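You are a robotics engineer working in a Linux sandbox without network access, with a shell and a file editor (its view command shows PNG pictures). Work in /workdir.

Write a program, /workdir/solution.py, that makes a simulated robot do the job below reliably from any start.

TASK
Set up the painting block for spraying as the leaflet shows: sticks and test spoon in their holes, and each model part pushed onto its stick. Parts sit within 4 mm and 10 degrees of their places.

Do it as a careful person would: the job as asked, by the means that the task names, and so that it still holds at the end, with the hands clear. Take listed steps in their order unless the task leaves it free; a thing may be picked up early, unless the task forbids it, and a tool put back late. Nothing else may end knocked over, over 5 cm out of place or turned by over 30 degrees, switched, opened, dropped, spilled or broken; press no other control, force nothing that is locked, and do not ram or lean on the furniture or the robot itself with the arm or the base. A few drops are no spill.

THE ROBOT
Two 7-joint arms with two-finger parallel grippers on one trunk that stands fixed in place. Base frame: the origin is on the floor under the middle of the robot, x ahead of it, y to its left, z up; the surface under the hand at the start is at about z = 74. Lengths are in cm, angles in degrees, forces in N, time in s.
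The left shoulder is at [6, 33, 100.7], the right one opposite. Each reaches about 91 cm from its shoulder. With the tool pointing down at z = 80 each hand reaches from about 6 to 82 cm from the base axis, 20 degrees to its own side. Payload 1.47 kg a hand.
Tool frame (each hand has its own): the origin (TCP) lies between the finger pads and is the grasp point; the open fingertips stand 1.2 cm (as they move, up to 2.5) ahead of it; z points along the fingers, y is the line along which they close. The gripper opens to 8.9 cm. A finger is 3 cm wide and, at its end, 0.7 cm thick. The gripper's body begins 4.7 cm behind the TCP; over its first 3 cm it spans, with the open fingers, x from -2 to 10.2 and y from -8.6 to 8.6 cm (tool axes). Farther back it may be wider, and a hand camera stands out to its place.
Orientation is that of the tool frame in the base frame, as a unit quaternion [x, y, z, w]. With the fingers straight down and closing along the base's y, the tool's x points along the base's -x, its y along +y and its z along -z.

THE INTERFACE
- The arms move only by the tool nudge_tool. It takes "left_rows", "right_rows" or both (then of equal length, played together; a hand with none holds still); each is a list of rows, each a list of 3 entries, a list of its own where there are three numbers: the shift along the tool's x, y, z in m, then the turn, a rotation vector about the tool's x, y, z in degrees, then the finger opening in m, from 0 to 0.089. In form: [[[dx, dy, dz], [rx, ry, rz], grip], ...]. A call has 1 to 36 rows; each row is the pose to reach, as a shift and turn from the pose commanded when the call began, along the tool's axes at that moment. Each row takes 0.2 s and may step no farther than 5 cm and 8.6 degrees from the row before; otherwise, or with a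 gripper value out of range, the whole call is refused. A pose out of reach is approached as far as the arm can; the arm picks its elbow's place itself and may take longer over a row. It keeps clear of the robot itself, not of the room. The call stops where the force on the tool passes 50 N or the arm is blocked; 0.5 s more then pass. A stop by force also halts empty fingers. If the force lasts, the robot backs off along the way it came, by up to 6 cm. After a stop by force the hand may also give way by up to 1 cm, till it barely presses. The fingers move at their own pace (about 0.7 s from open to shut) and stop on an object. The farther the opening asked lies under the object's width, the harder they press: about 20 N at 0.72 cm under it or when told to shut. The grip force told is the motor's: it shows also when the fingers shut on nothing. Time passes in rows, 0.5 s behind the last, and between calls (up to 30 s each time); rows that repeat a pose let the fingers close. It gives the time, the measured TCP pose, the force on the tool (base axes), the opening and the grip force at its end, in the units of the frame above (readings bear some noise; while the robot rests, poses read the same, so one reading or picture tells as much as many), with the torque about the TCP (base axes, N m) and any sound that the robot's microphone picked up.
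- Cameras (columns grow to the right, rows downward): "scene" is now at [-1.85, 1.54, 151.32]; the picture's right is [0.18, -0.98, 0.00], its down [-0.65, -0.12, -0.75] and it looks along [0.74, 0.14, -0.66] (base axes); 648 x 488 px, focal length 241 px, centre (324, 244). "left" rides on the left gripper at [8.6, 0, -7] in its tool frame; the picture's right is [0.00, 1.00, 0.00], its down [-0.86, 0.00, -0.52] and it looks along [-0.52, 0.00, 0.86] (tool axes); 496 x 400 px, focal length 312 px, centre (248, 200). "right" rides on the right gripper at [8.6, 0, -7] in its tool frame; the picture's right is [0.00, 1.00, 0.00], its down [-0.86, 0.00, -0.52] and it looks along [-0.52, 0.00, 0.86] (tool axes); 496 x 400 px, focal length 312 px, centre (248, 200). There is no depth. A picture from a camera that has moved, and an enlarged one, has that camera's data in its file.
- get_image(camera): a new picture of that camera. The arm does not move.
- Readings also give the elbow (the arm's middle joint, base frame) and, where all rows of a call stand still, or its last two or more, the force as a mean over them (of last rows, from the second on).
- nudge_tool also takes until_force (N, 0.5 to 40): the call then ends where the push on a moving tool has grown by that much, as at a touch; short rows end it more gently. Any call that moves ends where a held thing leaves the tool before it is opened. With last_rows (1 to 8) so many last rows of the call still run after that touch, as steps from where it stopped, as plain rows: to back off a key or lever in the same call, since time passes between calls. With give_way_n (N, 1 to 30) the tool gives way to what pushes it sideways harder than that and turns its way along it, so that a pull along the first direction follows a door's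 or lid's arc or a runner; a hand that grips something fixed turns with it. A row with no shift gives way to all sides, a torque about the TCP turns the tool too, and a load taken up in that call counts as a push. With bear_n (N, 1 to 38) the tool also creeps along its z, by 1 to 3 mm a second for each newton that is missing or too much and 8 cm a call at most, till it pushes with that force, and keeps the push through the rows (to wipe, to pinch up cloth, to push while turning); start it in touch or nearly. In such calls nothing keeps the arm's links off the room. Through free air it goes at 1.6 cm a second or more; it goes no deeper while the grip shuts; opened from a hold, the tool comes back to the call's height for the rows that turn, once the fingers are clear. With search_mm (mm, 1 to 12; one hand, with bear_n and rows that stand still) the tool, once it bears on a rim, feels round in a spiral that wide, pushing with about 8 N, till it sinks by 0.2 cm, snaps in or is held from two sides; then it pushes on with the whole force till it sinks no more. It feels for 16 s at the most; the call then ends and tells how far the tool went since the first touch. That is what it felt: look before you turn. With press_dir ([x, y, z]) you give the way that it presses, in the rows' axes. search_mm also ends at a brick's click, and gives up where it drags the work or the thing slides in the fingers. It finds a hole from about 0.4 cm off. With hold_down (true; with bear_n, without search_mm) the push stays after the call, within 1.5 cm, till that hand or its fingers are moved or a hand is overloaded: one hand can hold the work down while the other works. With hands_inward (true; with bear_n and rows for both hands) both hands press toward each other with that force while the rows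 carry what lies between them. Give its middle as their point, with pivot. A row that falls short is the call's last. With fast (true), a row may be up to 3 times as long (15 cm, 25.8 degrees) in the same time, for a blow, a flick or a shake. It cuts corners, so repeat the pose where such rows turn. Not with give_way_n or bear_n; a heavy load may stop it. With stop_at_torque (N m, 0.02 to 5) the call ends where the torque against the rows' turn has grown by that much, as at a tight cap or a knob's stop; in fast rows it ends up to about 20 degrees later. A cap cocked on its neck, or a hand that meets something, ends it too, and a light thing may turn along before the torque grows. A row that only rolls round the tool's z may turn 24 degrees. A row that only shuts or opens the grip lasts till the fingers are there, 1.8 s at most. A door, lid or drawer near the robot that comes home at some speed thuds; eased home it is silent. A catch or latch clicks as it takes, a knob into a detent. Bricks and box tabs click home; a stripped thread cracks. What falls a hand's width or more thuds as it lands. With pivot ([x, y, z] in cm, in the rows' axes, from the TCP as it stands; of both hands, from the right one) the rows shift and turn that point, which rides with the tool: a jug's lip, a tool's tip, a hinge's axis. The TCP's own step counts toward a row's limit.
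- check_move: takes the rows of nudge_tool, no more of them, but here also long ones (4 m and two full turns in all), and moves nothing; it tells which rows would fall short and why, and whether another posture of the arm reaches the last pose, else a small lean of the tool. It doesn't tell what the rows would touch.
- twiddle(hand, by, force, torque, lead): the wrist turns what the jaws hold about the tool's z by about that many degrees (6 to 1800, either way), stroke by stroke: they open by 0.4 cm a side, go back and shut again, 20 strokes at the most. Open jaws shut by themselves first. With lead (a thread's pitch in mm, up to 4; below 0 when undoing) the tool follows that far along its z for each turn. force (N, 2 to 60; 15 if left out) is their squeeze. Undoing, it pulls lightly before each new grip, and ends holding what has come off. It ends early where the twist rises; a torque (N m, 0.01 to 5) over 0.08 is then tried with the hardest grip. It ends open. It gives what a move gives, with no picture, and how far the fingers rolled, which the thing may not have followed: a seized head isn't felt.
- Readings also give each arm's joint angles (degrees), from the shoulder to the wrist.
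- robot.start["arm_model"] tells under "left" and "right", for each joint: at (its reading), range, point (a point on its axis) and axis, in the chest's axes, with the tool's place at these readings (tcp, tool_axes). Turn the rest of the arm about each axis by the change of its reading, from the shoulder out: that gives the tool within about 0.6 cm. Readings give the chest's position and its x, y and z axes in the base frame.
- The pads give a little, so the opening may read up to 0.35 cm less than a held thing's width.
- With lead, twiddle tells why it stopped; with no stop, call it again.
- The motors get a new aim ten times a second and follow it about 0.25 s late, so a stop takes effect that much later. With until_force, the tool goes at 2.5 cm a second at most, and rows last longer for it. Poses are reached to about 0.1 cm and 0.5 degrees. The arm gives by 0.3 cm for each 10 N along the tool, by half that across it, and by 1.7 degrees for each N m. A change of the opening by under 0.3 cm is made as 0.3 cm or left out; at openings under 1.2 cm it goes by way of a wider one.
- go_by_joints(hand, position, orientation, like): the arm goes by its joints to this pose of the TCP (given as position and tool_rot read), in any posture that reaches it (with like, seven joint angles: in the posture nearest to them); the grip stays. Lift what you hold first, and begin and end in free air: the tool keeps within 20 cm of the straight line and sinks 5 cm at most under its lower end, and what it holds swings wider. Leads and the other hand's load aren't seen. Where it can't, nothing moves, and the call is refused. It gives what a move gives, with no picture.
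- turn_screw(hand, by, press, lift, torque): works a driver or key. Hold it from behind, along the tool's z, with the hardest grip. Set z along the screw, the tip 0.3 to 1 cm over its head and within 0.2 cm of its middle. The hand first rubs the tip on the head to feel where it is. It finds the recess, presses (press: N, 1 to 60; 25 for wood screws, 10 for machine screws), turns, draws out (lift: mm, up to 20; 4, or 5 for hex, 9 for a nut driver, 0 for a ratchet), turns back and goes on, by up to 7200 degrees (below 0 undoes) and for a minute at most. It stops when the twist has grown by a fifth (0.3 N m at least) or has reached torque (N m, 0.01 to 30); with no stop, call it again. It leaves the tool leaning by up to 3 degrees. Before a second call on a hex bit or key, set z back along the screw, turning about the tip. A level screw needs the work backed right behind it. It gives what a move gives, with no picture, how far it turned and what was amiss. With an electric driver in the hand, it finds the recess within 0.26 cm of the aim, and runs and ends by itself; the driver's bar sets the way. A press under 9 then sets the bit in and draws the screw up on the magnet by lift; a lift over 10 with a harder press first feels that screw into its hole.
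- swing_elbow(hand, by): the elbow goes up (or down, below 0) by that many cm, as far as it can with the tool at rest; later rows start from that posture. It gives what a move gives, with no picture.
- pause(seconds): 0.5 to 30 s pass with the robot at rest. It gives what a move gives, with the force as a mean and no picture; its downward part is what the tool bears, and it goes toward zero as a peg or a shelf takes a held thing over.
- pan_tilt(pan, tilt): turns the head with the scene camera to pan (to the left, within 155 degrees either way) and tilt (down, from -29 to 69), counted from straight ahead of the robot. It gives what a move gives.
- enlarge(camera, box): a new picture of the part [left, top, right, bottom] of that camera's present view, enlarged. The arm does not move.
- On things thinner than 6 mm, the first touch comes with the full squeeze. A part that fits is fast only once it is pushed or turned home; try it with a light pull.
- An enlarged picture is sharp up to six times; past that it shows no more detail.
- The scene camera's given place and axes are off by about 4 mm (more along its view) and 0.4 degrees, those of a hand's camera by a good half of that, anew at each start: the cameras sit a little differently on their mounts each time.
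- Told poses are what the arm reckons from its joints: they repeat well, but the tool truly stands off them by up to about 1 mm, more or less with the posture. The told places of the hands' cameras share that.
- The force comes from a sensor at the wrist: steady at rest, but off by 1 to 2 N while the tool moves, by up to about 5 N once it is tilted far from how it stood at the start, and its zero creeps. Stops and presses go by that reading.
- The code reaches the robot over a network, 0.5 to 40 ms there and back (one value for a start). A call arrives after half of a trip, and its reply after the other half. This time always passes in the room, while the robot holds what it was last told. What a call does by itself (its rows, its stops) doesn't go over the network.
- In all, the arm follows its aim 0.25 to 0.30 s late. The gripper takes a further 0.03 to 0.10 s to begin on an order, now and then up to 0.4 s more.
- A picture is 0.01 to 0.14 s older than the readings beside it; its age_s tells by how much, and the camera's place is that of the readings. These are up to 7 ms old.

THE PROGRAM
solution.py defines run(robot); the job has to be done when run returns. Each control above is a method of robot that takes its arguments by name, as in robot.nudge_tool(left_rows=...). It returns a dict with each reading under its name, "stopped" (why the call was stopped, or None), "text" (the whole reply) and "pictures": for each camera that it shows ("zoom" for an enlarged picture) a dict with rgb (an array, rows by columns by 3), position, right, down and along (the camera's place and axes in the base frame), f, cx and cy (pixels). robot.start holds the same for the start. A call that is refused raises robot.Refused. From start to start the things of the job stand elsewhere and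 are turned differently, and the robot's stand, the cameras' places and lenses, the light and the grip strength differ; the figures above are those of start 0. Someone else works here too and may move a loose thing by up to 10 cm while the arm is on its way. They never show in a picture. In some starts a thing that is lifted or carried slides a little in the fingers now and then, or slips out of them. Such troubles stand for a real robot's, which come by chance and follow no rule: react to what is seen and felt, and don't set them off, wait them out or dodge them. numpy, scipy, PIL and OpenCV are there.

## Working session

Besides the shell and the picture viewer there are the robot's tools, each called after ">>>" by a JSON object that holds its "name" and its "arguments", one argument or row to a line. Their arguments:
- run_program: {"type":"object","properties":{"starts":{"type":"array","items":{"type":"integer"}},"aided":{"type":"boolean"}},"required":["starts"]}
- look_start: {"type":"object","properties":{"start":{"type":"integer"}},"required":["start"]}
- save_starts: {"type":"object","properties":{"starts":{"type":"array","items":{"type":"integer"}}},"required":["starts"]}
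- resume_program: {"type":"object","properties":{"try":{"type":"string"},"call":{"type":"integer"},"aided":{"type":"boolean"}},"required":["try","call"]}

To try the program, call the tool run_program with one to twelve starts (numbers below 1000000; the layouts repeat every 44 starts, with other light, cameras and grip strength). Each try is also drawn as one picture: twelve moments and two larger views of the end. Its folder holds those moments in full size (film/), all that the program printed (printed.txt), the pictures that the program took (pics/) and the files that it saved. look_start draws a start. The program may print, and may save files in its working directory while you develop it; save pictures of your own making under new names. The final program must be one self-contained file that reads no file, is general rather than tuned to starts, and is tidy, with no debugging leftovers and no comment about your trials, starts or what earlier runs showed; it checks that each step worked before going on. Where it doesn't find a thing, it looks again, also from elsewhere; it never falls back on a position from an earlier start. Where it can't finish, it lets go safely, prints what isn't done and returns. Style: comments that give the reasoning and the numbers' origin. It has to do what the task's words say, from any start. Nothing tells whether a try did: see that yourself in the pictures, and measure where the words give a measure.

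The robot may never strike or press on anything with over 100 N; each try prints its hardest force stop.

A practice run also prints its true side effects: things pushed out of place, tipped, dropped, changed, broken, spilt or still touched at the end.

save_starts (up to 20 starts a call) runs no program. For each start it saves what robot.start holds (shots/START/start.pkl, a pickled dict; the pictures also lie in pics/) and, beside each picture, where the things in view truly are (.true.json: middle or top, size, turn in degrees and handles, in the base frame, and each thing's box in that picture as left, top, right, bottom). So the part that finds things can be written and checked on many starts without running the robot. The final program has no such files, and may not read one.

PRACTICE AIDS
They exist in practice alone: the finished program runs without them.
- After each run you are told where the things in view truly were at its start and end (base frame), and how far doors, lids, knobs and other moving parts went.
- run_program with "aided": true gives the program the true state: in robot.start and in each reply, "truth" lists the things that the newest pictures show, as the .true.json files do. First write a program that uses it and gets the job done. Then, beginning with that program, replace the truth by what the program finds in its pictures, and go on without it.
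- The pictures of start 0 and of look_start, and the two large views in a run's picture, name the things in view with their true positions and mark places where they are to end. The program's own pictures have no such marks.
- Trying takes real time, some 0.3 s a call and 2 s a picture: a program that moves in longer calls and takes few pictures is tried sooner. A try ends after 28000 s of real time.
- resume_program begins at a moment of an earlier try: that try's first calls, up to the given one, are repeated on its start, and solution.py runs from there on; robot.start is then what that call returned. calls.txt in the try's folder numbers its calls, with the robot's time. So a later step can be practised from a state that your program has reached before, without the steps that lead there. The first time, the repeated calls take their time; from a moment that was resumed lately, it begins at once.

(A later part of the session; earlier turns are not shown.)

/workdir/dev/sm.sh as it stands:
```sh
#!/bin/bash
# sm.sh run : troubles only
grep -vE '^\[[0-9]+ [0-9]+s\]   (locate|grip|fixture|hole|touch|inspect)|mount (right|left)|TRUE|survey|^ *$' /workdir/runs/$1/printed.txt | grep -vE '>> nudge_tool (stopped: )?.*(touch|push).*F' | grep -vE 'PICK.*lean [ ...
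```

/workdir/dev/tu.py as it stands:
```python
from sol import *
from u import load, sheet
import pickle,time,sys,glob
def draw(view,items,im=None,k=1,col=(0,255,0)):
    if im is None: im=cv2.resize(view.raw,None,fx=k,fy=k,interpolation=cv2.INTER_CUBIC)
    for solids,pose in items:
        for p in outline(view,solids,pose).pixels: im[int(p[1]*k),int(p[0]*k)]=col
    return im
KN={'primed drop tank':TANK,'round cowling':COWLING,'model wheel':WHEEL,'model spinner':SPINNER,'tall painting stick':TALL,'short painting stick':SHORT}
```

```bash
cd /workdir/dev; for r in 024_start11 024_start1 024_start6 024_start7; do echo "== $r"; ./sm.sh $r 220 | tail -25; done
```

```text
== 024_start11
[203 343s] PICK drop tank [83.11 0.01 74. ] lean 0 right cost 14.4 tilt -40 w 2.3 -> ('TABLE', ([56.9, 6.8, 74. ]), 0) cpu 89
[249 427s] PICK drop tank [75.64 19.75 85.75] lean 3 left cost 5.6 tilt 8 w 2.3 -> ('TABLE', ([75.64, 19.75, 85.75]), 3) cpu 97
[286 473s] PICK test spoon [71.68 37.05 74.61] lean 0 left cost 43.7 tilt -26 w 0.6 -> ('block', 'test spoon 1') cpu 110
[321 522s] Trouble: as the test spoon now sits in the fingers, they have no room.
[336 543s] Trouble: the test spoon is not where it should be.
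[340 550s] SEEK test spoon
[349 584s] EXAMINE test spoon [60.01 25.12 77.94] -> [63.74 26.41 75.05] up [-0.11 0.99 -0.12] ['0.56', '0.51', '0.45'] 
[349 584s] PICK wheel [54.9 23.99 74. ] lean 0 left cost 0.0 tilt 0 w 3.4 -> ('TABLE', ([56.9, -0.2, 74. ]), 0) cpu 219
[557 1009s] PICK spinner [84.84 -7.45 74. ] lean 0 right cost 9.0 tilt -48 w 2.6 -> ('block', 'spinner 2') cpu 343
[595 1081s] PICK drop tank [65.56 24.58 85.71] lean 3 left cost 7.0 tilt 1 w 7.7 -> ('TABLE', ([65.56, 24.58, 85.71]), 3) cpu 357
[608 1102s] PICK cowling [70.3 22.24 85.78] lean 2 left cost 0.0 tilt -1 w 3.8 -> ('TABLE', ([70.3 , 22.24, 85.78]), 2) cpu 360
[621 1116s] PICK drop tank [75.61 19.78 85.74] lean 4 left cost 5.2 tilt -30 w 2.3 -> ('TABLE', ([75.61, 19.78, 85.74]), 4) cpu 362
[635 1135s] PICK cowling [81.28 17. 85.78] lean 2 left cost 1.2 tilt -24 w 3.8 -> ('TABLE', ([81.28, 17. , 85.78]), 2) cpu 366
[668 1232s] Not in place: test spoon 1.
real 1981 cpu 408 calls 668 pics 210
== 024_start1
[304 506s] >> nudge_tool heard: thud, thud | stopped in row 7 (left hand): the held thing left the tool; the commanded pose is now the measured one F [-0.5, -0.1, -0.4] w 0.0
[304 508s] Trouble: the short stick has left the fingers.
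[308 512s] SEEK short stick
[321 543s] EXAMINE short stick [49.02 26.76 74.65] -> [49.04 26.79 74.62] up [-1. 0. 0.01] ['0.81', '0.78', '0.78'] err [-0.11 0.01 -0.09] tilt 89.6/90
[321 543s] DRAG drop tank [ 80.85 -13.01 75.06] by [-5.2 3. 0. ] right tip [ 0.89 -1.02 1.56] x [ 0.94 -0. 0.34]
[340 610s] EXAMINE drop tank [ 78.43 -11.64 74.99] -> [ 81.07 -13.04 74.91] up [ 0. -0. 1.] ['0.74', '0.73', '0.68'] err [-0.02 -0.03 -0.15] tilt 0.0/0 yaw -0.2
[340 610s] PICK short stick [53.83 26.99 74.62] lean 90 right cost 17.1 tilt -42 w 0.6 -> ('stand', 'tall stick 1') cpu 207
[376 682s] DRAG drop tank [ 81.07 -13.04 75.06] by [-5.2 3. 0. ] right tip [ 0.87 -1.01 1.56] x [ 0.94 -0. 0.34]
[394 728s] EXAMINE drop tank [ 78.54 -11.58 75.01] -> [ 81.17 -13.02 74.91] up [ 0. -0. 1.] ['0.74', '0.73', '0.61'] err [-0.03 -0. -0.15] tilt 0.0/0 yaw 0.0
[394 728s] DRAG drop tank [ 81.17 -13.02 75.06] by [-5.2 3. 0. ] right tip [ 0.87 -1.01 1.56] x [ 0.94 -0. 0.34]
[413 786s] EXAMINE drop tank [ 78.59 -11.58 74.94] -> [ 81.3 -12.78 74.92] up [0. 0. 1.] ['0.73', '0.70', '0.70'] err [ 0. 0.04 -0.14] tilt 0.0/0 yaw 0.1
[413 786s] DRAG drop tank [ 81.3 -12.78 75.06] by [-6.06 3.5 0. ] right tip [ 0.86 -1.01 1.56] x [ 0.94 -0. 0.34]
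[432 850s] EXAMINE drop tank [ 78.25 -11.1 75.01] -> [ 81.33 -12.77 74.91] up [0. 0. 1.] ['0.74', '0.76', '0.63'] err [-0.06 0.04 -0.15] tilt 0.0/0 yaw -0.0
[432 850s] DRAG drop tank [ 81.33 -12.77 75.06] by [-6.06 3.5 0. ] right tip [ 0.85 -1.01 1.56] x [ 0.94 -0. 0.34]
[451 911s] EXAMINE drop tank [ 78.27 -11.05 74.97] -> [ 81.43 -12.73 74.88] up [0. 0. 1.] ['0.74', '0.75', '0.70'] err [ 0.03 -0.02 -0.18] tilt 0.0/0 yaw 0.1
[451 911s] DRAG drop tank [ 81.43 -12.73 75.06] by [-6.06 3.5 0. ] right tip [ 0.86 -1.01 1.56] x [ 0.94 -0. 0.34]
[470 976s] EXAMINE drop tank [ 78.39 -10.93 75.01] -> [ 81.46 -12.63 74.9 ] up [0. 0. 1.] ['0.75', '0.75', '0.73'] err [-0.04 -0.02 -0.16] tilt 0.0/0 yaw 0.3
[470 976s] DRAG drop tank [ 81.46 -12.63 75.06] by [-6.06 3.5 0. ] right tip [ 0.86 -1.01 1.56] x [ 0.94 -0. 0.34]
[489 1042s] EXAMINE drop tank [ 78.45 -10.93 74.88] -> [ 81.83 -12.43 74.89] up [0. 0. 1.] ['0.74', '0.77', '0.78'] err [-0.07 -0.01 -0.17] tilt 0.0/0 yaw -0.0
[653 1308s] PICK drop tank [73.73 10.59 85.74] lean 4 left cost 4.8 tilt -19 w 2.3 -> ('TABLE', ([73.73, 10.59, 85.74]), 4) cpu 446
[667 1335s] PICK cowling [68.14 9.34 85.8 ] lean 1 left cost 0.0 tilt -4 w 3.8 -> ('TABLE', ([68.14, 9.34, 85.8 ]), 1) cpu 449
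[680 1350s] PICK drop tank [ 81.83 -12.41 74. ] lean 0 right cost 17.9 tilt -26 w 7.7 -> ('block', 'drop tank 2') cpu 458
[718 1437s] Everything is in its place.
real 2232 cpu 473 calls 718 pics 221
== 024_start6
[28 64s] PICK cowling [80.21 12.26 74. ] lean 0 left cost 1.3 tilt -20 w 3.8 -> ('TABLE', ([57.1, -7. , 74. ]), 0) cpu 33
[197 355s] PICK drop tank [ 90.19 -22.96 74. ] lean 0 right cost 16.9 tilt -39 w 2.3 -> ('TABLE', ([ 53.1, -15. , 74. ]), 0) cpu 91
[221 410s] Trouble: the left arm fell short of its aim.
[516 914s] PICK drop tank [68.88 14.54 85.77] lean 4 left cost 1.7 tilt -4 w 2.3 -> ('TABLE', ([68.88, 14.54, 85.77]), 4) cpu 223
[538 977s] Everything is in its place.
real 1492 cpu 241 calls 538 pics 166
== 024_start7
[32 69s] PICK drop tank [61.9 8.48 74. ] lean 0 left cost 8.4 tilt -10 w 7.7 -> ('TABLE', ([55.1, -4.6, 74. ]), 0) cpu 40
[199 355s] PICK cowling [56.65 25.49 85.73] lean 1 left cost 0.0 tilt 1 w 3.8 -> ('TABLE', ([56.65, 25.49, 85.73]), 1) cpu 94
[326 530s] Trouble: the left arm fell short of its aim.
[609 1048s] PICK drop tank [56.64 19.64 85.74] lean 5 left cost 5.8 tilt -15 w 2.3 -> ('TABLE', ([56.64, 19.64, 85.74]), 5) cpu 288
[622 1074s] PICK cowling [56.68 13.35 85.77] lean 2 left cost 0.1 tilt -7 w 3.8 -> ('TABLE', ([56.68, 13.35, 85.77]), 2) cpu 291
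[644 1120s] Everything is in its place.
real 1751 cpu 302 calls 644 pics 204
```

View /workdir/runs/024_start11/film.png

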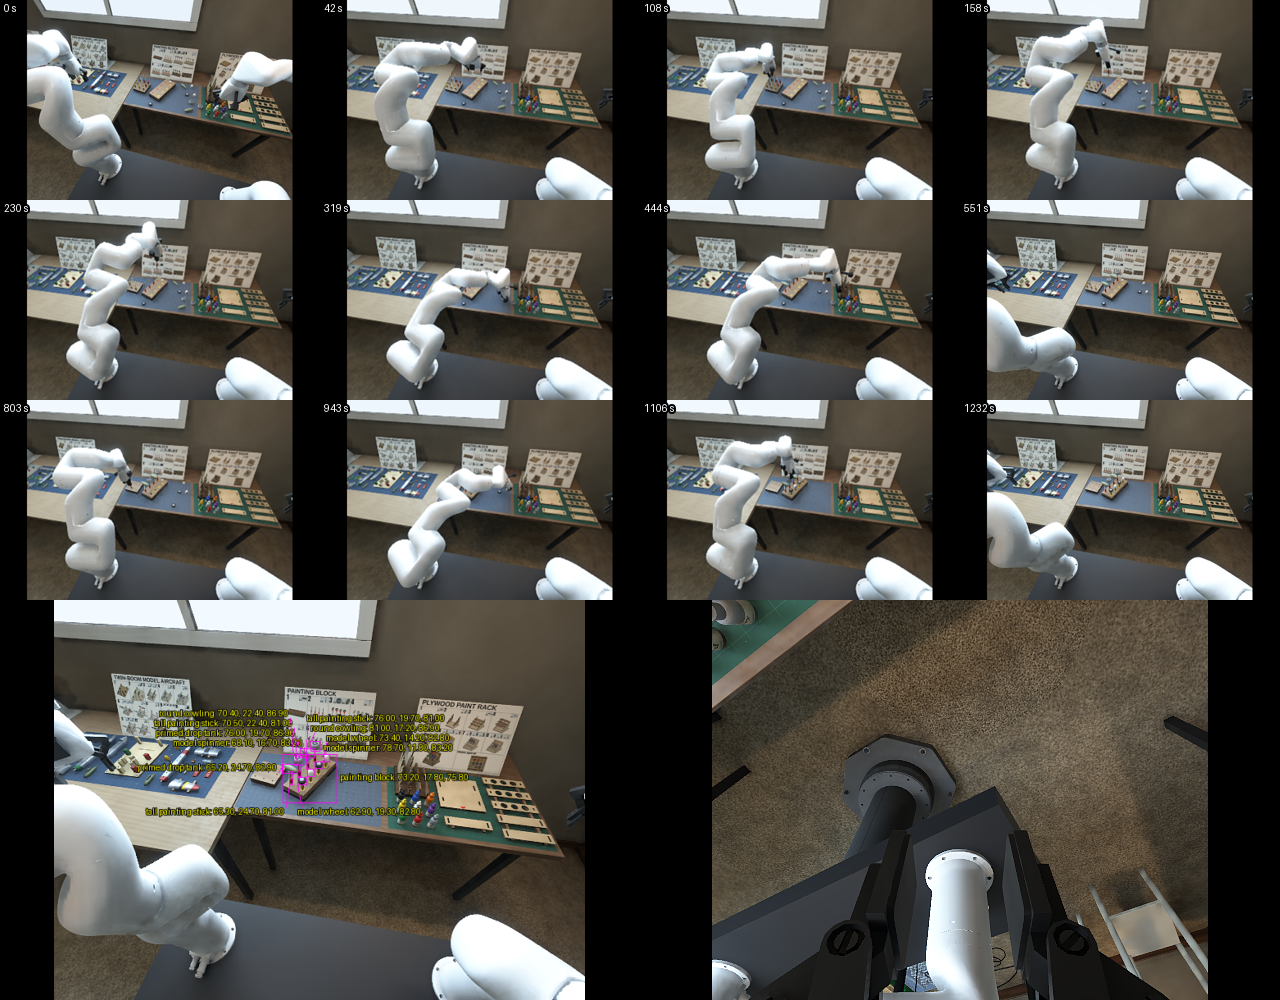

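```bash
cd /workdir/dev; cat rg.sh; ./rg.sh 024_start11 280 352 | cut -c1-260; echo; ./rg.sh 024_start11 590 596 | cut -c1-200;  ./rg.sh 024_start11 645 668 | cut -c1-200
```

```text
#!/bin/bash
awk -v a=$2 -v b=$3 '{n=substr($1,2)+0; if(n>=a&&n<=b) print}' /workdir/runs/$1/printed.txt | grep -v "TRUE\|survey" | sed 's/  */ /g' | cut -c1-${4:-170}
[281 469s] touch True left [ 0.04 -0.08 0.72] F [0.1 0.1 0.6] load z 85.69
[282 470s] touch False left [-0.03 0.02 0. ] F [ 0.1 0.1 -0.1] load z 85.69
[286 473s] locate cowling True 0.81 err [-0.1 -0.07 0.03] tilt 1.3/1 off [ 0.19 -0.2 0.01] miss 0.69
[286 473s] PICK test spoon [71.68 37.05 74.61] lean 0 left cost 43.7 tilt -26 w 0.6 -> ('block', 'test spoon 1') cpu 110
[288 481s] fixture 0.84 stand [71.71 37.02 74.01] -100.70
[289 481s] locate test spoon True 0.43 
[292 484s] locate test spoon True 0.50 
[298 495s] fixture 0.69 block [73.15 17.75 74. ] -25.00 true [73.2, 17.8] -25.0
[299 495s] grip 0.67 w 0.59 d [-0.04 -0.03 -0.03] [ 0.01 0.11 -0.17] 
[302 499s] hole 0.71 [73.14 17.74 74. ]
[303 499s] grip 0.44 w 0.59 d [-0.19 0.06 -0.1 ] [ 0.3 -2.72 1.35] 
[305 504s] touch True left [0.01 0.02 1.93] F [-0.4 0.3 0.2] load z 77.57
[309 508s] fixture 0.59 block [73.14 17.77 74. ] -25.09 true [73.2, 17.8] -25.0
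[310 508s] grip 0.53 w 0.59 d [0.17 0.02 0.12] [0.15 3.75 0.48] 
[313 512s] hole 0.76 [73.14 17.79 74. ]
[314 512s] grip 0.63 w 0.59 d [0.02 0.02 0.01] [-1.01 1.2 1.49] 
[316 517s] touch True left [ 0.01 -0.05 1.95] F [0. 0. 0.2] load z 77.59
[320 522s] fixture 0.65 block [73.14 17.77 74. ] -25.25 true [73.2, 17.8] -25.0
[321 522s] grip 0.55 w 0.59 d [-0.02 -0. -0.02] [-0.06 1.82 0.21] 
[321 522s] Trouble: as the test spoon now sits in the fingers, they have no room.
[323 526s] fixture 0.83 stand [71.68 36.98 74. ] -100.68
[324 526s] grip 0.47 w 0.59 d [-0.58 0.02 -0.23] [ 0.39 -12.44 0.28] 
[327 530s] hole 0.18 [71.68 36.98 74. ]
[328 530s] grip 0.57 w 0.59 d [-0.24 0. -0.17] [ 0.97 -1.07 -1.48] 
[330 538s] touch False left [ 0.01 -0.01 0.04] F [0. 0.2 0. ] load z 73.84
[331 538s] touch False left [0.03 0.01 0.02] F [ 0.2 0.2 -0.1] load z 73.87
[336 543s] locate test spoon False 0.11 
[336 543s] Trouble: the test spoon is not where it should be.
[340 550s] locate wheel True 0.83 err [ 0. -0.11 0.05] tilt 0.0/0
[340 550s] locate wheel True 0.82 err [ 0.01 -0.07 0.05] tilt 0.0/0
[340 550s] locate spinner True 0.76 err [-0.06 -0.05 0. ] tilt 0.0/0
[340 550s] locate spinner True 0.73 err [-0.04 -0.08 0. ] tilt 0.0/0
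[340 550s] SEEK test spoon
[349 584s] EXAMINE test spoon [60.01 25.12 77.94] -> [63.74 26.41 75.05] up [-0.11 0.99 -0.12] ['0.56', '0.51', '0.45'] 
[349 584s] PICK wheel [54.9 23.99 74. ] lean 0 left cost 0.0 tilt 0 w 3.4 -> ('TABLE', array([56.9, -0.2, 74. ]), 0) cpu 219
[352 620s] locate wheel True 0.74 err [-0.08 -0.05 0.06] tilt 0.0/0

[593 1076s] fixture 0.73 block [73.16 17.75 74. ] -24.99 true [73.2, 17.8] -25.0
[595 1081s] fixture 0.80 block [73.12 17.77 74.01] -25.05 true [73.2, 17.8] -25.0
[595 1081s] inspect drop tank True 0.78 err [-0.05 -0.07 -0.09] tilt 3.1/4 yaw -0.0 off [ 0.23 -0.2 -0.03] 0.1 miss 0.76
[595 1081s] inspect cowling True 0.83 err [-11.15 5.04 0.04] tilt 2.0/2 off [-0.34 -0.03 0.01] miss 0.85
[595 1081s] inspect drop tank True 0.74 err [-0.06 -0.06 -0.05] tilt 3.7/4 yaw -0.2 off [-0.3 -0.07 0.01] -0.2 miss 0.76
[595 1081s] inspect cowling True 0.79 err [-0.11 -0.1 0.05] tilt 1.9/2 off [ 0.2 -0.25 0.02] miss 0.81
[595 1081s] inspect wheel True 0.79 err [-0.04 -0.01 0.08] tilt 1.0/0 off [0.07 0. 0. ] miss 0.18
[595 1081s] inspect spinner True 0.85 err [-0.01 0.02 0.04] tilt 0.1/1 off [ 0.05 -0.11 0.06] miss 0.33
[595 1081s] inspect wheel True 0.72 err [-0.05 0.01 0.09] tilt 1.0/2 off [ 0.05 -0.16 0.01] miss 0.43
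[595 1081s] inspect spinner True 0.83 err [-0.1 -0.04 0.02] tilt 1.4/2 off [ 0.05 -0.15 0.04] miss 0.42
[595 1081s] PICK drop tank [65.56 24.58 85.71] lean 3 left cost 7.0 tilt 1 w 7.7 -> ('TABLE', array([65.56, 24.58, 85.71]), 3) cpu 357
[649 1152s] locate cowling True 0.82 err [-0.07 -0.07 0.04] tilt 1.6/1 off [-0.21 -0.18 0.02] miss 0.70
[651 1165s] fixture 0.67 block [73.11 17.71 74. ] -25.04 true [73.2, 17.8] -25.0
[653 1170s] fixture 0.72 block [73.16 17.71 74.01] -24.96 true [73.2, 17.8] -25.0
[657 1180s] fixture 0.65 block [73.16 17.72 74.01] -25.02 true [73.2, 17.8] -25.0
[657 1180s] inspect drop tank True 0.77 err [-0.05 -0.16 -0.07] tilt 3.3/3 yaw 0.1 off [-0.22 -0.13 -0.02] 0.1 miss 0.64
[657 1180s] inspect cowling True 0.82 err [-10.63 5.11 0.05] tilt 1.5/1 off [-0.26 0.1 0.01] miss 0.69
[657 1180s] inspect drop tank True 0.73 err [-0.02 -0.17 -0.03] tilt 2.2/2 yaw -0.4 off [ 0.1 -0.23 0.02] -0.4 miss 0.62
[657 1180s] inspect cowling True 0.81 err [-0.06 -0.09 0.06] tilt 0.9/1 off [-0.2 -0.2 0.02] miss 0.71
[657 1180s] inspect wheel True 0.82 err [ 0.01 -0.07 0.09] tilt 1.0/0 off [0.07 0. 0. ] miss 0.19
[657 1180s] inspect spinner True 0.84 err [ 0.03 -0.06 0.02] tilt 1.4/1 off [ 0.04 -0.14 0.04] miss 0.37
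[657 1180s] inspect wheel True 0.72 err [-0. -0.05 0.1 ] tilt 1.1/2 off [ 0.05 -0.17 0.01] miss 0.45
[657 1180s] inspect spinner True 0.82 err [-0.05 -0.09 0.03] tilt 1.1/2 off [ 0.05 -0.16 0.04] miss 0.43
[659 1203s] fixture 0.68 block [73.14 17.72 74.01] -25.03 true [73.2, 17.8] -25.0
[662 1209s] fixture 0.74 block [73.15 17.7 74. ] -24.99 true [73.2, 17.8] -25.0
[666 1220s] fixture 0.64 block [73.14 17.7 74.01] -25.01 true [73.2, 17.8] -25.0
[666 1220s] inspect drop tank True 0.78 err [-0.08 -0.19 -0.05] tilt 3.4/3 yaw 0.0 off [-0.22 -0.14 0.01] 0.0 miss 0.66
[666 1220s] inspect cowling True 0.80 err [-10.65 5.1 0.05] tilt 1.6/1 off [-0.26 0.1 0.02] miss 0.69
[666 1220s] inspect drop tank True 0.72 err [-0.06 -0.18 -0.03] tilt 2.2/2 yaw -0.4 off [ 0.09 -0.23 0.03] -0.4 miss 0.63
[666 1220s] inspect cowling True 0.81 err [-0.09 -0.1 0.06] tilt 1.1/1 off [-0.21 -0.2 0.03] miss 0.72
[666 1220s] inspect wheel True 0.82 err [-0.02 -0.09 0.09] tilt 1.4/0 off [ 0.07 -0. 0.01] miss 0.19
[666 1220s] inspect spinner True 0.83 err [ 0. -0.07 0.03] tilt 1.5/1 off [ 0.04 -0.13 0.04] miss 0.36
[666 1220s] inspect wheel True 0.72 err [-0.03 -0.06 0.1 ] tilt 1.3/2 off [ 0.05 -0.17 0.02] miss 0.45
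[666 1220s] inspect spinner True 0.81 err [-0.08 -0.11 0.03] tilt 1.0/2 off [ 0.04 -0.16 0.05] miss 0.44
[668 1232s] Not in place: test spoon 1.
```

```bash
cd /workdir/dev; cat src/60_plan.py src/80_job.py
```

```text
# ------------------------------------------------------------------ planning

PICK_SLACKS = ((1.4, 0), (.7, 4))  # how much wider than a thing the fingers open, and the cost of that
RELEASE_SLACK = 1.0
STRAIGHT_LIFT = 3.8  # a stick is out of the deepest hole, with 1 cm to spare
TILTS = (-56, -48, -40, -32, -26, -20, -15, -10, -5, 0, 5, 10, 16, 24, 32, 40)  # below 0 raises the camera
STEEPEST = 58  # the most that the tool may lean; beyond that the wrist nears the table

Plan = namedtuple('Plan', 'cost arm thing hold opening pick place')  # pick and place are tool poses
NO_PLAN = Plan(np.inf, *[None] * 6)


def pad_depth(slope, height, across, width):
    """How far from the pads' end a point `across` from their middle lies, if their lowest corner
    is `height` under it; `slope` tells how steeply each of the tool's axes points down."""
    drop = (PAD_CORNER * np.hypot(slope[0], slope[2]) + abs(slope[0]) * (PAD_HALF - PAD_CORNER)
            - slope[0] * across + abs(slope[1]) * (width / 2 + 2 * PAD_THICK))
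    return PAD_CORNER + (height - drop) / slope[2]


def unrolled(thing):
    """The turn about its length that levels a fallen tank or spoon. Both are round where they are
    taken, so it doesn't matter to the fingers how they have rolled."""
    x, y, z = thing.pose[2, :3]
    if stands(thing.pose) or not thing.kind.keyed:
        return np.eye(4)
    return turn(X, -np.degrees(np.arctan2(y, z))) if thing.kind is TANK else turn(Z, -np.degrees(np.arctan2(x, y)))


def fits_in_hand(points, width):
    """Whether a thing's points, in the tool frame, stay off the palm and let the pads close to a width."""
    x, y, z = points.T
    between_pads = (np.abs(x) < PAD_HALF) & (z < fingertip(width))
    return z.min() > PALM + .4 and np.all(np.abs(y[between_pads]) < width / 2 + .1)


def grips(thing, hold):
    """The ways to take a thing by a hold: their cost, and its pose in the tool frame."""
    kind, standing = thing.kind, stands(thing.pose)
    if kind is SPOON and not standing and hold.width > SHAFT:
        return  # the bowl's rim lies too flat on the table
    spins = (0,) if kind.on_end(thing.pose) else (0, 180)
    rolls = (0, -6, 6, -11, 11) if kind is TANK and not hold.spin else (0,)
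    floor = hold.floor if standing else kind.lowest(thing.pose) + .05
    height = apply(np.eye(4) if standing else thing.pose, hold.point)[2] - floor
    dislike = hold.cost if standing or hold.width > SHAFT else 12  # a shaft on the table leaves the pads little
    level = unrolled(thing)
    for spin, tilt, roll in itertools.product(spins, TILTS if standing else range(0, 360, 6), rolls):
        attitude = level @ turn(Z, spin + hold.spin) @ turn(X, roll) @ turn(Y, -tilt) @ DOWN
        slope = -(attitude if standing else thing.pose @ attitude)[2, :3]
        lean = np.degrees(np.arccos(np.clip(slope[2], -1, 1)))
        if lean > STEEPEST or abs(slope[1]) > .25:
            continue
        natural = (PAD_HALF - PAD_CORNER) * np.clip(slope[0] / .57, -1, 1)  # toward the lower corner
        # Near an edge of the pads a thing leaves more room on that side, but a part may twist out.
        for across in (natural, -1, 1) if standing else (natural, 0, -1.2, 1.2):
            cost = dislike + (lean / 24) ** 2 + (roll / 6) ** 2 + abs(across - natural)
            cost += 6 * (kind in PARTS and across not in (natural, 0))
            deepest = min(1.5, pad_depth(slope, height, across, hold.width))
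            for depth in {deepest} if standing else {deepest, min(deepest, .7), min(deepest, .33)}:
                held = inverse(shift(hold.point) @ attitude @ shift([-across, 0, depth - fingertip(hold.width)]))
                if depth > .15 and fits_in_hand(apply(held, kind.points), hold.width):
                    yield cost + 3 * (min(deepest, .9) - min(depth, .9)), held


def alike(thing):
    """The poses that are as good as the thing's own: a round thing on its end may be turned at will."""
    return thing.pose @ turn(Z, np.arange(0, 360, 10 if thing.kind.on_end(thing.pose) else 360))


def all_alike(things):
    return np.reshape([alike(thing) for thing in things], (-1, 4, 4))


def points_down(tools):
    """Which tool poses lean no more than STEEPEST and have the two pads about level with each other."""
    return (tools[..., 2, 2] < -np.cos(np.radians(STEEPEST))) & (np.abs(tools[..., 2, 1]) < .3)


def tool_costs(arm, poses, held, opening, obstacles):
    """The cost of having a thing at each pose (columns) in each grip (rows), and of lifting it from there."""
    tools = poses @ inverse(held)[:, None]
    cost = np.full(tools.shape[:2], np.inf)
    able = points_down(tools)
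    if able.any():
        cost[able] = arm.effort(tools[able], opening, obstacles)
    able = np.isfinite(cost)
    if able.any():
        cost[able] += arm.strain(*arm.solve(shift(STRAIGHT_LIFT * Z) @ tools[able]))
    return cost


def plan_moves(arms, things, goals, obstacles, limit=np.inf, extra=0):
    """For each of some things in one stance, the cheapest way for one hand to take it to one of the
    goal poses, each of which adds its `extra` cost. Ways that cost over `limit`, or clearly more
    than the best of all, are not looked for."""
    sources, plans = all_alike(things), [NO_PLAN] * len(things)
    if not len(sources) or not len(goals):
        return plans
    batches, size = [], max(800 // (len(goals) + len(sources) + 6), 1)
    for hold in things[0].kind.holds:
        options = [(cost, held) for cost, held in grips(things[0], hold) if points_down(goals @ inverse(held)).any()]
        options.sort(key=lambda option: option[0])
        for arm, first in itertools.product(arms, range(0, len(options), size)):
            cost, held = map(np.array, zip(*options[first:first + size]))
            batches.append((cost + arm.parked / 2, held, arm, hold))
    for cost, held, arm, hold in sorted(batches, key=lambda batch: batch[0][0]):
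        if cost[0] + np.min(extra) >= limit - .3:
            break
        picking = np.zeros((len(cost), len(sources), len(PICK_SLACKS)))
        placing = np.zeros((len(cost), len(goals))) + extra
        for poses in sorted((goals, sources), key=len):  # the side with fewer poses rules out most grips sooner
            able = cost + picking.min((1, 2)) + placing.min(1) < limit
            if poses is goals:
                placing[able] += tool_costs(arm, goals, held[able], hold.opening(RELEASE_SLACK), obstacles)
            else:
                picking[able] = np.dstack([tool_costs(arm, sources, held[able], hold.opening(slack), obstacles) + risk
                                           for slack, risk in PICK_SLACKS])
        totals = picking + (cost + placing.min(1))[:, None, None]
        for i, (thing, own) in enumerate(zip(things, np.split(totals, len(things), 1))):
            if own.min() < min(limit, plans[i].cost):
                grip, source, slack = np.unravel_index(own.argmin(), own.shape)
                pick, place = np.array([alike(thing)[source], goals[placing[grip].argmin()]]) @ inverse(held[grip])
                plans[i] = Plan(own.min(), arm, thing, hold, hold.opening(PICK_SLACKS[slack][0]), pick, place)
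        limit = min(limit, totals.min() + 2 * (len(things) > 1))
    return plans


def plan_drags(arms, thing, ways, costs, obstacles):
    """The cheapest way for shut fingertips to press on the top of a thing's bulk and draw it along
    one of some level ways, each of which has its own cost."""
    points, best = apply(thing.pose, thing.kind.solids[0].points), NO_PLAN
    top = points[points[:, 2] > points[:, 2].max() - .05]
    tops = shift(np.vstack([top[::len(top) // 8 + 1], top.mean(0)]) + PAD_CORNER * Z)
    corner = PAD_HALF - PAD_CORNER
    touches = [turn(Y, -tilt) @ DOWN @ shift([-across, 0, PAD_CORNER - TIP]) for tilt in (-40, -20, 0, 20, 40)
               for across in ([np.sign(tilt) * corner] if tilt else np.linspace(-corner, corner, 7))]
    tools = (tops[:, None, None] @ turn(Z, np.arange(0, 360, 15))[:, None] @ touches).reshape(-1, 4, 4)
    tips = spread_over(tools, TIP * Z[None])[:, 0] - top.mean(0)
    for arm in arms:
        pressing = arm.effort(tools, 0, obstacles) / 4 + 20 * (1 + tools[:, 2, 2]) + length(tips)
        for way, extra in zip(ways, costs):
            # A round thing rolls only while it stays under the fingertips, so they begin far back.
            cost = pressing + extra + 3 * np.maximum(tips @ way / length(way), -corner)
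            for part in (1, .67, .33):
                able = cost < best.cost
                if able.any():
                    cost[able] += arm.effort(shift(part * way) @ tools[able], 0, obstacles) / 12
            if cost.min() < best.cost:
                best = Plan(cost.min(), arm, thing, None, 0, tools[cost.argmin()], shift(way) @ tools[cost.argmin()])
    return best


# ------------------------------------------------------------------- the job

AWKWARD = 9  # a plan that costs more leaves under 4 mm of room, or has the arm near a limit
MOST_TROUBLES = 34  # two for each thing
DETOUR = 4  # what setting a thing down and taking it anew counts for
WELL_WITHIN = .75  # the share of the task's 4 mm that may be used up: a measurement is good to 1 mm
# Where to try after meeting a rim: (toward the camera, sideways). Holes catch from 1.7 mm off.
PROBES = ((0, 0), (0, 0), (.2, 0), (-.2, 0), (0, .2), (0, -.2))
# The fits are loose, so a hand that has no room to follow a thing home may let it slide the rest:
# the shares of the depth that may be left, and their costs.
SLIDES, SLIDE_COSTS = np.array([0, .3, .55]), (0, 3, 5)


class Job(Bench):

    def __init__(self, robot):
        super().__init__(robot)
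        self.prepared, self.troubles = False, 0
        self.sure = False  # whether all has gone as planned since the bench was last looked over

    # Handling

    def approach(self, plan):
        """Brings the hand to just over a thing; returns the plan's first tool pose as the thing now stands."""
        arm, thing, kind, slot = plan.arm, plan.thing, plan.thing.kind, self.slot_of(plan.thing)
        tool = inverse(thing.pose) @ plan.pick

        def confirm(reach):
            self.locate(arm, thing, reach)
            if length(origin(thing.pose @ tool) - origin(plan.pick)) > 1:
                raise Trouble(f'the {kind.name} is not quite where it was')

        self.take_turn(arm)
        arm.opening = plan.opening
        self.go_over(arm, plan.pick, kind.solids, thing.pose, self.screens(thing))
        if slot:
            self.check_fixture(arm, slot.fixture)
        confirm(1.6)
        arm.reach(arm.overhead(thing.pose @ tool))
        overlap = apply(thing.pose, kind.points)[:, 2].max() - apply(plan.pick, arm.outer_points())[:, 2].min()
        arm.reach(shift((max(overlap, 2.2) + 1) * Z) @ thing.pose @ tool, 2.5)
        confirm(.6)
        return thing.pose @ tool

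    def grasp(self, plan):
        arm, thing, target = plan.arm, plan.thing, self.approach(plan)
        arm.line(target, .4, until_force=6)
        if length(origin(arm.pose) - origin(target)) > .35:
            arm.give_up(target, f'the fingers stopped short of the {thing.kind.name}')
        arm.set_fingers(0)
        width = arm.width
        if abs(width - plan.hold.width) > PADS_GIVE:
            arm.set_fingers(plan.opening)
            self.forget(thing)
            arm.give_up(target, f'the fingers closed to {width} cm instead of on the {thing.kind.name}')
        arm.load, arm.hold, arm.grip = thing, plan.hold, inverse(arm.pose) @ thing.pose
        self.take_out(thing)

    def carry(self, plan):
        out = plan.thing.pose[:3, 2] if self.slot_of(plan.thing) else Z
        self.grasp(plan)
        plan.arm.reach(shift(STRAIGHT_LIFT * out) @ plan.arm.pose, 1.0)
        self.deliver(plan.arm, plan.place)

    def drag(self, plan):
        arm, thing, way = plan.arm, plan.thing, origin(plan.place) - origin(plan.pick)
        arm.line(shift(-.4 * Z) @ self.approach(plan), .2, until_force=3)
        touch = shift(-.12 * Z) @ arm.pose  # the arm gives that much under 4 N
        arm.line(touch)
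        arm.line(shift(way) @ touch, .4, until_force=9)
        self.forget(thing)
        thing.pose = shift((origin(arm.pose) - origin(touch)) / 2) @ thing.pose  # it may have slid or rolled
        arm.reach(shift(STRAIGHT_LIFT * Z) @ arm.pose, 1.0)
        self.examine(thing)

    def deliver(self, arm, place):
        slot = self.slot_at(arm.load.kind, place @ arm.grip)
        if slot:
            self.mount(arm, place, slot)
        else:
            self.set_down(arm, place)

    @staticmethod
    def aim(arm, place, goal, height=0.0):
        """The tool pose like `place` that has the held thing `height` over a goal pose."""
        spin = 0 if arm.load.kind.keyed else yaw_of(inverse(goal) @ place @ arm.grip)
        return shift(height * Z) @ goal @ turn(Z, spin) @ inverse(arm.grip)

    def mount(self, arm, place, slot):
        """Brings the held thing into its hole or onto its stick. Thing and target are measured
        by the same camera just before, so that its errors cancel."""
        name, stick, across = arm.load.kind.name, slot.stick(), place[:3, 1] * [1, 1, 0]
        planned = (place @ arm.grip - slot.goal())[2, 3]
        slide = min(SLIDES * slot.depth, key=lambda height: abs(height - planned))

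        def tool(height):
            return self.aim(arm, place, slot.goal(), height)

        for forth, aside in PROBES:
            target = (stick.kind.solids, stick.pose) if stick else (slot.marks, slot.fixture.pose)
            self.go_over(arm, tool(0), *target, self.screens(stick))
            self.check_fixture(arm, slot.fixture)
            if stick:
                self.locate(arm, stick)
            from_above = self.check_grip(arm)
            if np.isinf(arm.effort(tool(slide)[None], arm.hold.opening(RELEASE_SLACK), self.obstacles(stick), 0)):
                raise Trouble(f'as the {name} now sits in the fingers, they have no room')
            arm.reach(arm.overhead(tool(0)))
            arm.reach(tool(slot.depth + 1), 2.0)
            if stick:
                self.locate(arm, stick)
            else:
                self.check_hole(arm, slot)
            self.check_grip(arm, from_above)
            probe = shift(forth * np.cross(Z, across) + aside * across)
            arm.reach(probe @ tool(slot.depth + .7), .3)
            arm.line(probe @ tool(slide or -.8), .15, until_force=5)
            short = arm.pose[2, 3] - tool(0)[2, 3]
            if short < (slot.depth + slide) / 2:
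                return self.seat(arm, slot, probe, slide)
            # The rim's height is known, so the touch tells how low the thing hangs in the fingers.
            arm.grip = inverse(arm.pose) @ shift((slot.depth - short) * Z) @ arm.pose @ arm.grip
            arm.reach(shift(STRAIGHT_LIFT * Z) @ arm.pose, 1.0)
        arm.give_up(place, f'the {name} stops on the rim')

    def seat(self, arm, slot, probe=np.eye(4), slide=0):
        """Pushes the held thing home. A stick has so much play that its part can lean nearly 4 mm
        off, so it is drawn upright, and a third farther because it lags in the socket."""
        home = probe @ self.aim(arm, arm.pose, slot.ideal())
        home[:2, 3] += (home[:2, 3] - arm.pose[:2, 3]) / 3
        arm.line(shift((arm.pose[2, 3] - home[2, 3]) * Z) @ home, .1, until_force=6)
        if not slide and arm.pose[2, 3] - home[2, 3] > .15:
            arm.line(shift(-.8 * Z) @ home, .15, until_force=9)
        slot.thing = arm.load
        self.check_release(arm, self.let_go(arm))

    def set_down(self, arm, place):
        """Lowers the held thing until it touches the table."""
        kind, goal = arm.load.kind, place @ arm.grip
        steady = kind in PARTS and stands(arm.load.pose) and stands(goal)
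        arm.travel(arm.overhead(place), self.obstacles())
        self.check_grip(arm)
        arm.reach(shift(3.5 * Z) @ goal @ inverse(arm.grip), 2.5)
        arm.line(shift(-.6 * Z) @ goal @ inverse(arm.grip), .25, until_force=4)
        thing = self.let_go(arm)
        if steady:
            thing.pose = upright(*origin(thing.pose)[:2], TABLE, yaw_of(thing.pose))
            self.check_release(arm, thing)
        else:
            self.forget(thing)
            self.examine(thing)

    @staticmethod
    def let_go(arm):
        thing, arm.load = arm.load, None
        thing.pose = arm.pose @ arm.grip
        arm.set_fingers(arm.hold.opening(RELEASE_SLACK))
        arm.reach(shift(STRAIGHT_LIFT * Z) @ arm.pose, 1.0)
        return thing

    def check_release(self, arm, thing):
        self.go_over(arm, arm.pose, thing.kind.solids, thing.pose, self.screens(thing))
        self.locate(arm, thing)

    # Planning

    def cheapest(self, things, goals, limit=np.inf, extra=0, beneath=None):
        """The best plan to bring one of the things to one of the goal poses, each with its `extra` cost."""
        best = NO_PLAN
        for thing in things:
            plan, = plan_moves(self.arms, [thing], goals, self.obstacles(thing, beneath), min(limit, best.cost), extra)
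            best = plan if plan.arm else best
        return best

    def stopovers(self, thing, stance=np.eye(4)):
        """The thing as it could wait in a stance: on the mat or, if it can't stand alone, in a hole."""
        kind = thing.kind
        if kind in PARTS or not stands(stance):
            spots = self.free_spots(thing)
        else:
            spots = [origin(slot.ideal()) for slot in self.open_slots(kind)
                     if slot.fixture is self.stand or slot.kind is kind]
        yaws = range(0, 360, 360 if kind.on_end(stance) else 30)
        return [Thing(kind, upright(*spot, yaw) @ stance) for spot in spots for yaw in yaws]

    def plan_relay(self, things, goals, limit=np.inf, extra=0, beneath=None, stance=np.eye(4)):
        """The first of two moves by way of a stopover, with the cost of both."""
        waits = self.stopovers(things[0], stance)
        seconds = plan_moves(self.arms, waits, goals, self.obstacles(things[0], beneath), limit - DETOUR, extra)
        seconds = [plan for plan in seconds if plan.arm]
        onward = [plan.cost + DETOUR for plan in seconds for _ in alike(plan.thing)]
        return self.cheapest(things, all_alike([plan.thing for plan in seconds]), limit, np.array(onward))

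    def plan_righting(self, thing):
        """Yields moves toward standing a fallen thing up, the most direct first. The hand can tip it by about
        100 degrees at a time, and may let a part go at half the lean from which it would right itself."""
        kind, lean = thing.kind, lean_of(thing.pose)
        stages, resting = [all_alike(self.stopovers(thing))[::2]], kind.flat_stances[1] @ inverse(unrolled(thing))
        if kind in PARTS:
            leans = turn(X, (-14, 14)) if kind is TANK else turn(Y, (-25, 25))
            stages = [(stages[0] @ leans[:, None]).reshape(-1, 4, 4)] if lean < 135 else []
            stages.append(all_alike([wait for stance in kind.stances[1:] if 50 < lean - lean_of(stance) < 100
                                     for wait in self.stopovers(thing, stance)]))
            resting = thing.pose
        resting = kind.settled(shift(-Thing(kind, resting).middle()) @ resting, 0)
        for goals in stages:
            yield self.cheapest([thing], goals)
        for goals in stages:
            yield self.plan_relay([thing], goals, stance=resting)
        yield from self.plan_freeing(thing)

    def plan_aside(self, part, point, distance):
        """The best plan to set a standing part down more than `distance` from a point."""
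        waits = [wait for wait in self.stopovers(part) if length(wait.middle() - point) > distance]
        return self.cheapest([part], all_alike(waits))

    def plan_clearing(self, thing):
        """Yields moves for a part that is on a fixture, or that the things on the block would later wall in."""
        now = self.cheapest([thing], alike(thing))
        later, = plan_moves(self.arms, [thing], alike(thing), self.obstacles(thing) + self.obstacles_to_come())
        if not now.arm:
            yield from self.plan_freeing(thing)
        elif thing.pose[2, 3] > TABLE + 1 or later.cost > max(AWKWARD, now.cost + 5):
            yield self.plan_aside(thing, thing.middle(), 2)

    def plan_freeing(self, thing):
        """Yields moves that give the fingers more room at a thing: of its neighbours, or by dragging it."""
        near = thing.kind.size / 2 + 4
        for other in self.loose():
            if other is not thing and stands(other.pose) and length(other.middle() - thing.middle()) < near:
                yield self.plan_aside(other, thing.middle(), near + 1)
        ways, worth = self.ways_out(thing)
        yield plan_drags(self.arms, thing, ways, -2 * worth, self.obstacles(thing))

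    # Steps

    def tidy(self):
        """Finds what is missing, stands up what has fallen, and moves what is in the way."""
        for _ in range(8):
            self.seek()
            ways = [self.plan_clearing(thing) if stands(thing.pose) else self.plan_righting(thing)
                    for thing in self.loose()]
            plan = next((plan for plan in itertools.chain(*ways) if plan.arm), None)
            if not plan:
                break
            (self.carry if plan.hold else self.drag)(plan)

    def make_room(self, guest, stick):
        """Takes a part off the block again if it keeps the hands from the place of another thing.
        The next round puts it back."""
        parts = [slot.thing for slot in self.block.slots if slot.under and slot.thing]
        for part in [None] + sorted(parts, key=lambda part: length(part.middle() - guest.middle()))[:3]:
            if plan_moves(self.arms, [guest], alike(guest), self.obstacles(guest, stick, part))[0].arm:
                plan = self.plan_aside(part, part.middle(), 0) if part else NO_PLAN
                if plan.arm:
                    self.carry(plan)
                return

    def fill(self, slot):
        """Puts a thing into a slot, if there is one and a way for it."""
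        if not self.unplaced(slot.kind):
            self.tidy()
        things, stick = self.unplaced(slot.kind), slot.stick()
        if slot.thing or not things or (slot.under and not stick):
            return
        ends = [Thing(slot.kind, shift(height * Z) @ slot.goal()) for height in SLIDES * slot.depth]
        goals, extra = all_alike(ends), np.repeat(SLIDE_COSTS, len(alike(ends[0])))
        extra *= 10 if slot.kind is SPOON else 1  # nothing keeps it from twisting as it slides
        self.make_room(ends[-1], stick)
        plan = self.cheapest(things, goals, np.inf, extra, stick)
        if plan.cost > AWKWARD:
            relay = self.plan_relay(things, goals, plan.cost, extra, stick)
            if relay.arm:
                self.carry(relay)
                plan = self.cheapest([relay.thing], goals, np.inf, extra, stick)
        if plan.arm:
            self.carry(plan)

    def finish(self, slot):
        """Fills a slot and, if need be, takes hold of its thing again to set it straight."""
        if not slot.thing:
            self.fill(slot)
        for _ in range(2):
            if WELL_WITHIN < slot.miss() < np.inf:
                if slot.miss() > 1:
                    self.make_room(slot.thing, slot.stick())
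                plan = self.cheapest([slot.thing], alike(slot.thing), beneath=slot.stick())
                if plan.arm:
                    self.grasp(plan)
                    self.seat(plan.arm, slot)

    def put_away(self, arm):
        """Empties a hand: at a stopover or, failing that, straight down onto a free spot."""
        if arm.load and not arm.holds():
            self.forget(arm.load)
            arm.load = None
        if not arm.load:
            return
        for stance in arm.load.kind.flat_stances:
            goals = all_alike(self.stopovers(arm.load, stance))
            cost, = tool_costs(arm, goals, arm.grip[None], arm.hold.opening(RELEASE_SLACK), self.obstacles())
            if np.isfinite(cost).any():
                return self.deliver(arm, goals[cost.argmin()] @ inverse(arm.grip))
        held = Thing(arm.load.kind, arm.pose @ arm.grip)
        spot, *_ = self.free_spots(arm.load) + [HANDY]
        self.set_down(arm, held.kind.settled(shift(spot - held.bulk()) @ held.pose, TABLE) @ inverse(arm.grip))

    def restore(self):
        for arm in self.arms:
            self.put_away(arm)
        if self.prepared:
            self.survey()
        else:
            self.prepare()
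        self.prepared = self.sure = True
        self.tidy()

    def persist(self, step, *arguments):
        """Tries a step a few times, putting the bench in order after each trouble."""
        for _ in range(5):
            try:
                if not self.sure:
                    self.restore()
                return step(*arguments)
            except (Trouble, self.robot.Refused) as trouble:
                print(f'Trouble: {trouble}.')
                self.sure = False
                self.troubles += 1
            if self.troubles > MOST_TROUBLES:
                raise Trouble('too much has gone wrong')
        if not self.prepared:
            raise Trouble('the work could not be found')

    def work(self):
        for _ in range(3):
            for slot in self.block.slots:
                self.persist(self.finish, slot)
            self.persist(self.inspect)
            if all(slot.miss() <= WELL_WITHIN for slot in self.block.slots):
                break

    def withdraw(self):
        """Leaves the hands empty and clear, however the work went."""
        for arm in self.arms * 2:
            try:
                self.put_away(arm)
                arm.park(self.obstacles() if self.prepared else None)
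            except (Trouble, self.robot.Refused) as trouble:
                print(f'Trouble: {trouble}.')


def run(robot):
    job = Job(robot)
    try:
        job.work()
    except Trouble as trouble:
        print(f'Giving up: {trouble}.')
    finally:
        job.withdraw()
    undone = [str(slot) for slot in job.block.slots if slot.miss() > 1]
    print('Not in place: ' + ', '.join(undone) + '.' if undone else 'Everything is in its place.')
```

```bash
cd /workdir/dev; cat lg.py | head -60; OMP_NUM_THREADS=1 python3 lg.py 024_start11 299 303 310 314 321 324
```

```text
from tu import *
_cache={}
def S(points,tone=None):
    k=(points.tobytes(),tone)
    if k not in _cache: _cache[k]=Solid(points,tone)
    return _cache[k]
class Run:
    def __init__(s,name):
        s.d=glob.glob(f'/workdir/runs/{name}')[0]; s.log=pickle.load(open(s.d+'/log.pkl','rb'))
        s.pics=sorted([f for f in glob.glob(s.d+'/pics/*.png') if '/000_' not in f],key=lambda f:int(f.split('/')[-1].split('_')[0]))
        s.fits=[e for e in s.log if e['tag']=='fit']; s.moves=[e for e in s.log if e['tag']=='move']
    def view(s,d):
        return View(cv2.imread(s.pics[d['index']])[...,::-1].copy(),d['pose'],d['f'],d['centre'],[([S(p) for p in P],pose) for P,pose in d['hiding']])
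    def solids(s,e): return [S(*a) for a in e['solids']]
    def show(s,e,out=None):
        v=s.view(e['views'][0]); im=v.raw.copy()
        for col,pose in (((255,0,255),e['pose']),((0,255,0),e['out'] if out is None else out)):
            for p in outline(v,s.solids(e),pose).pixels: cv2.circle(im,(int(p[0]),int(p[1])),1,col,-1)
        cv2.putText(im,'%d %s'%(e['n'],e['who']),(4,14),0,.5,(0,255,255),1); return im
if __name__=='__main__':
    ims=[]
    for a in sys.argv[1:]:
        if '_' in a: r=Run(a)
        else: ims+=[r.show(e) for e in r.fits if e['n']==int(a)][-1:]
    sheet(ims,4)
```

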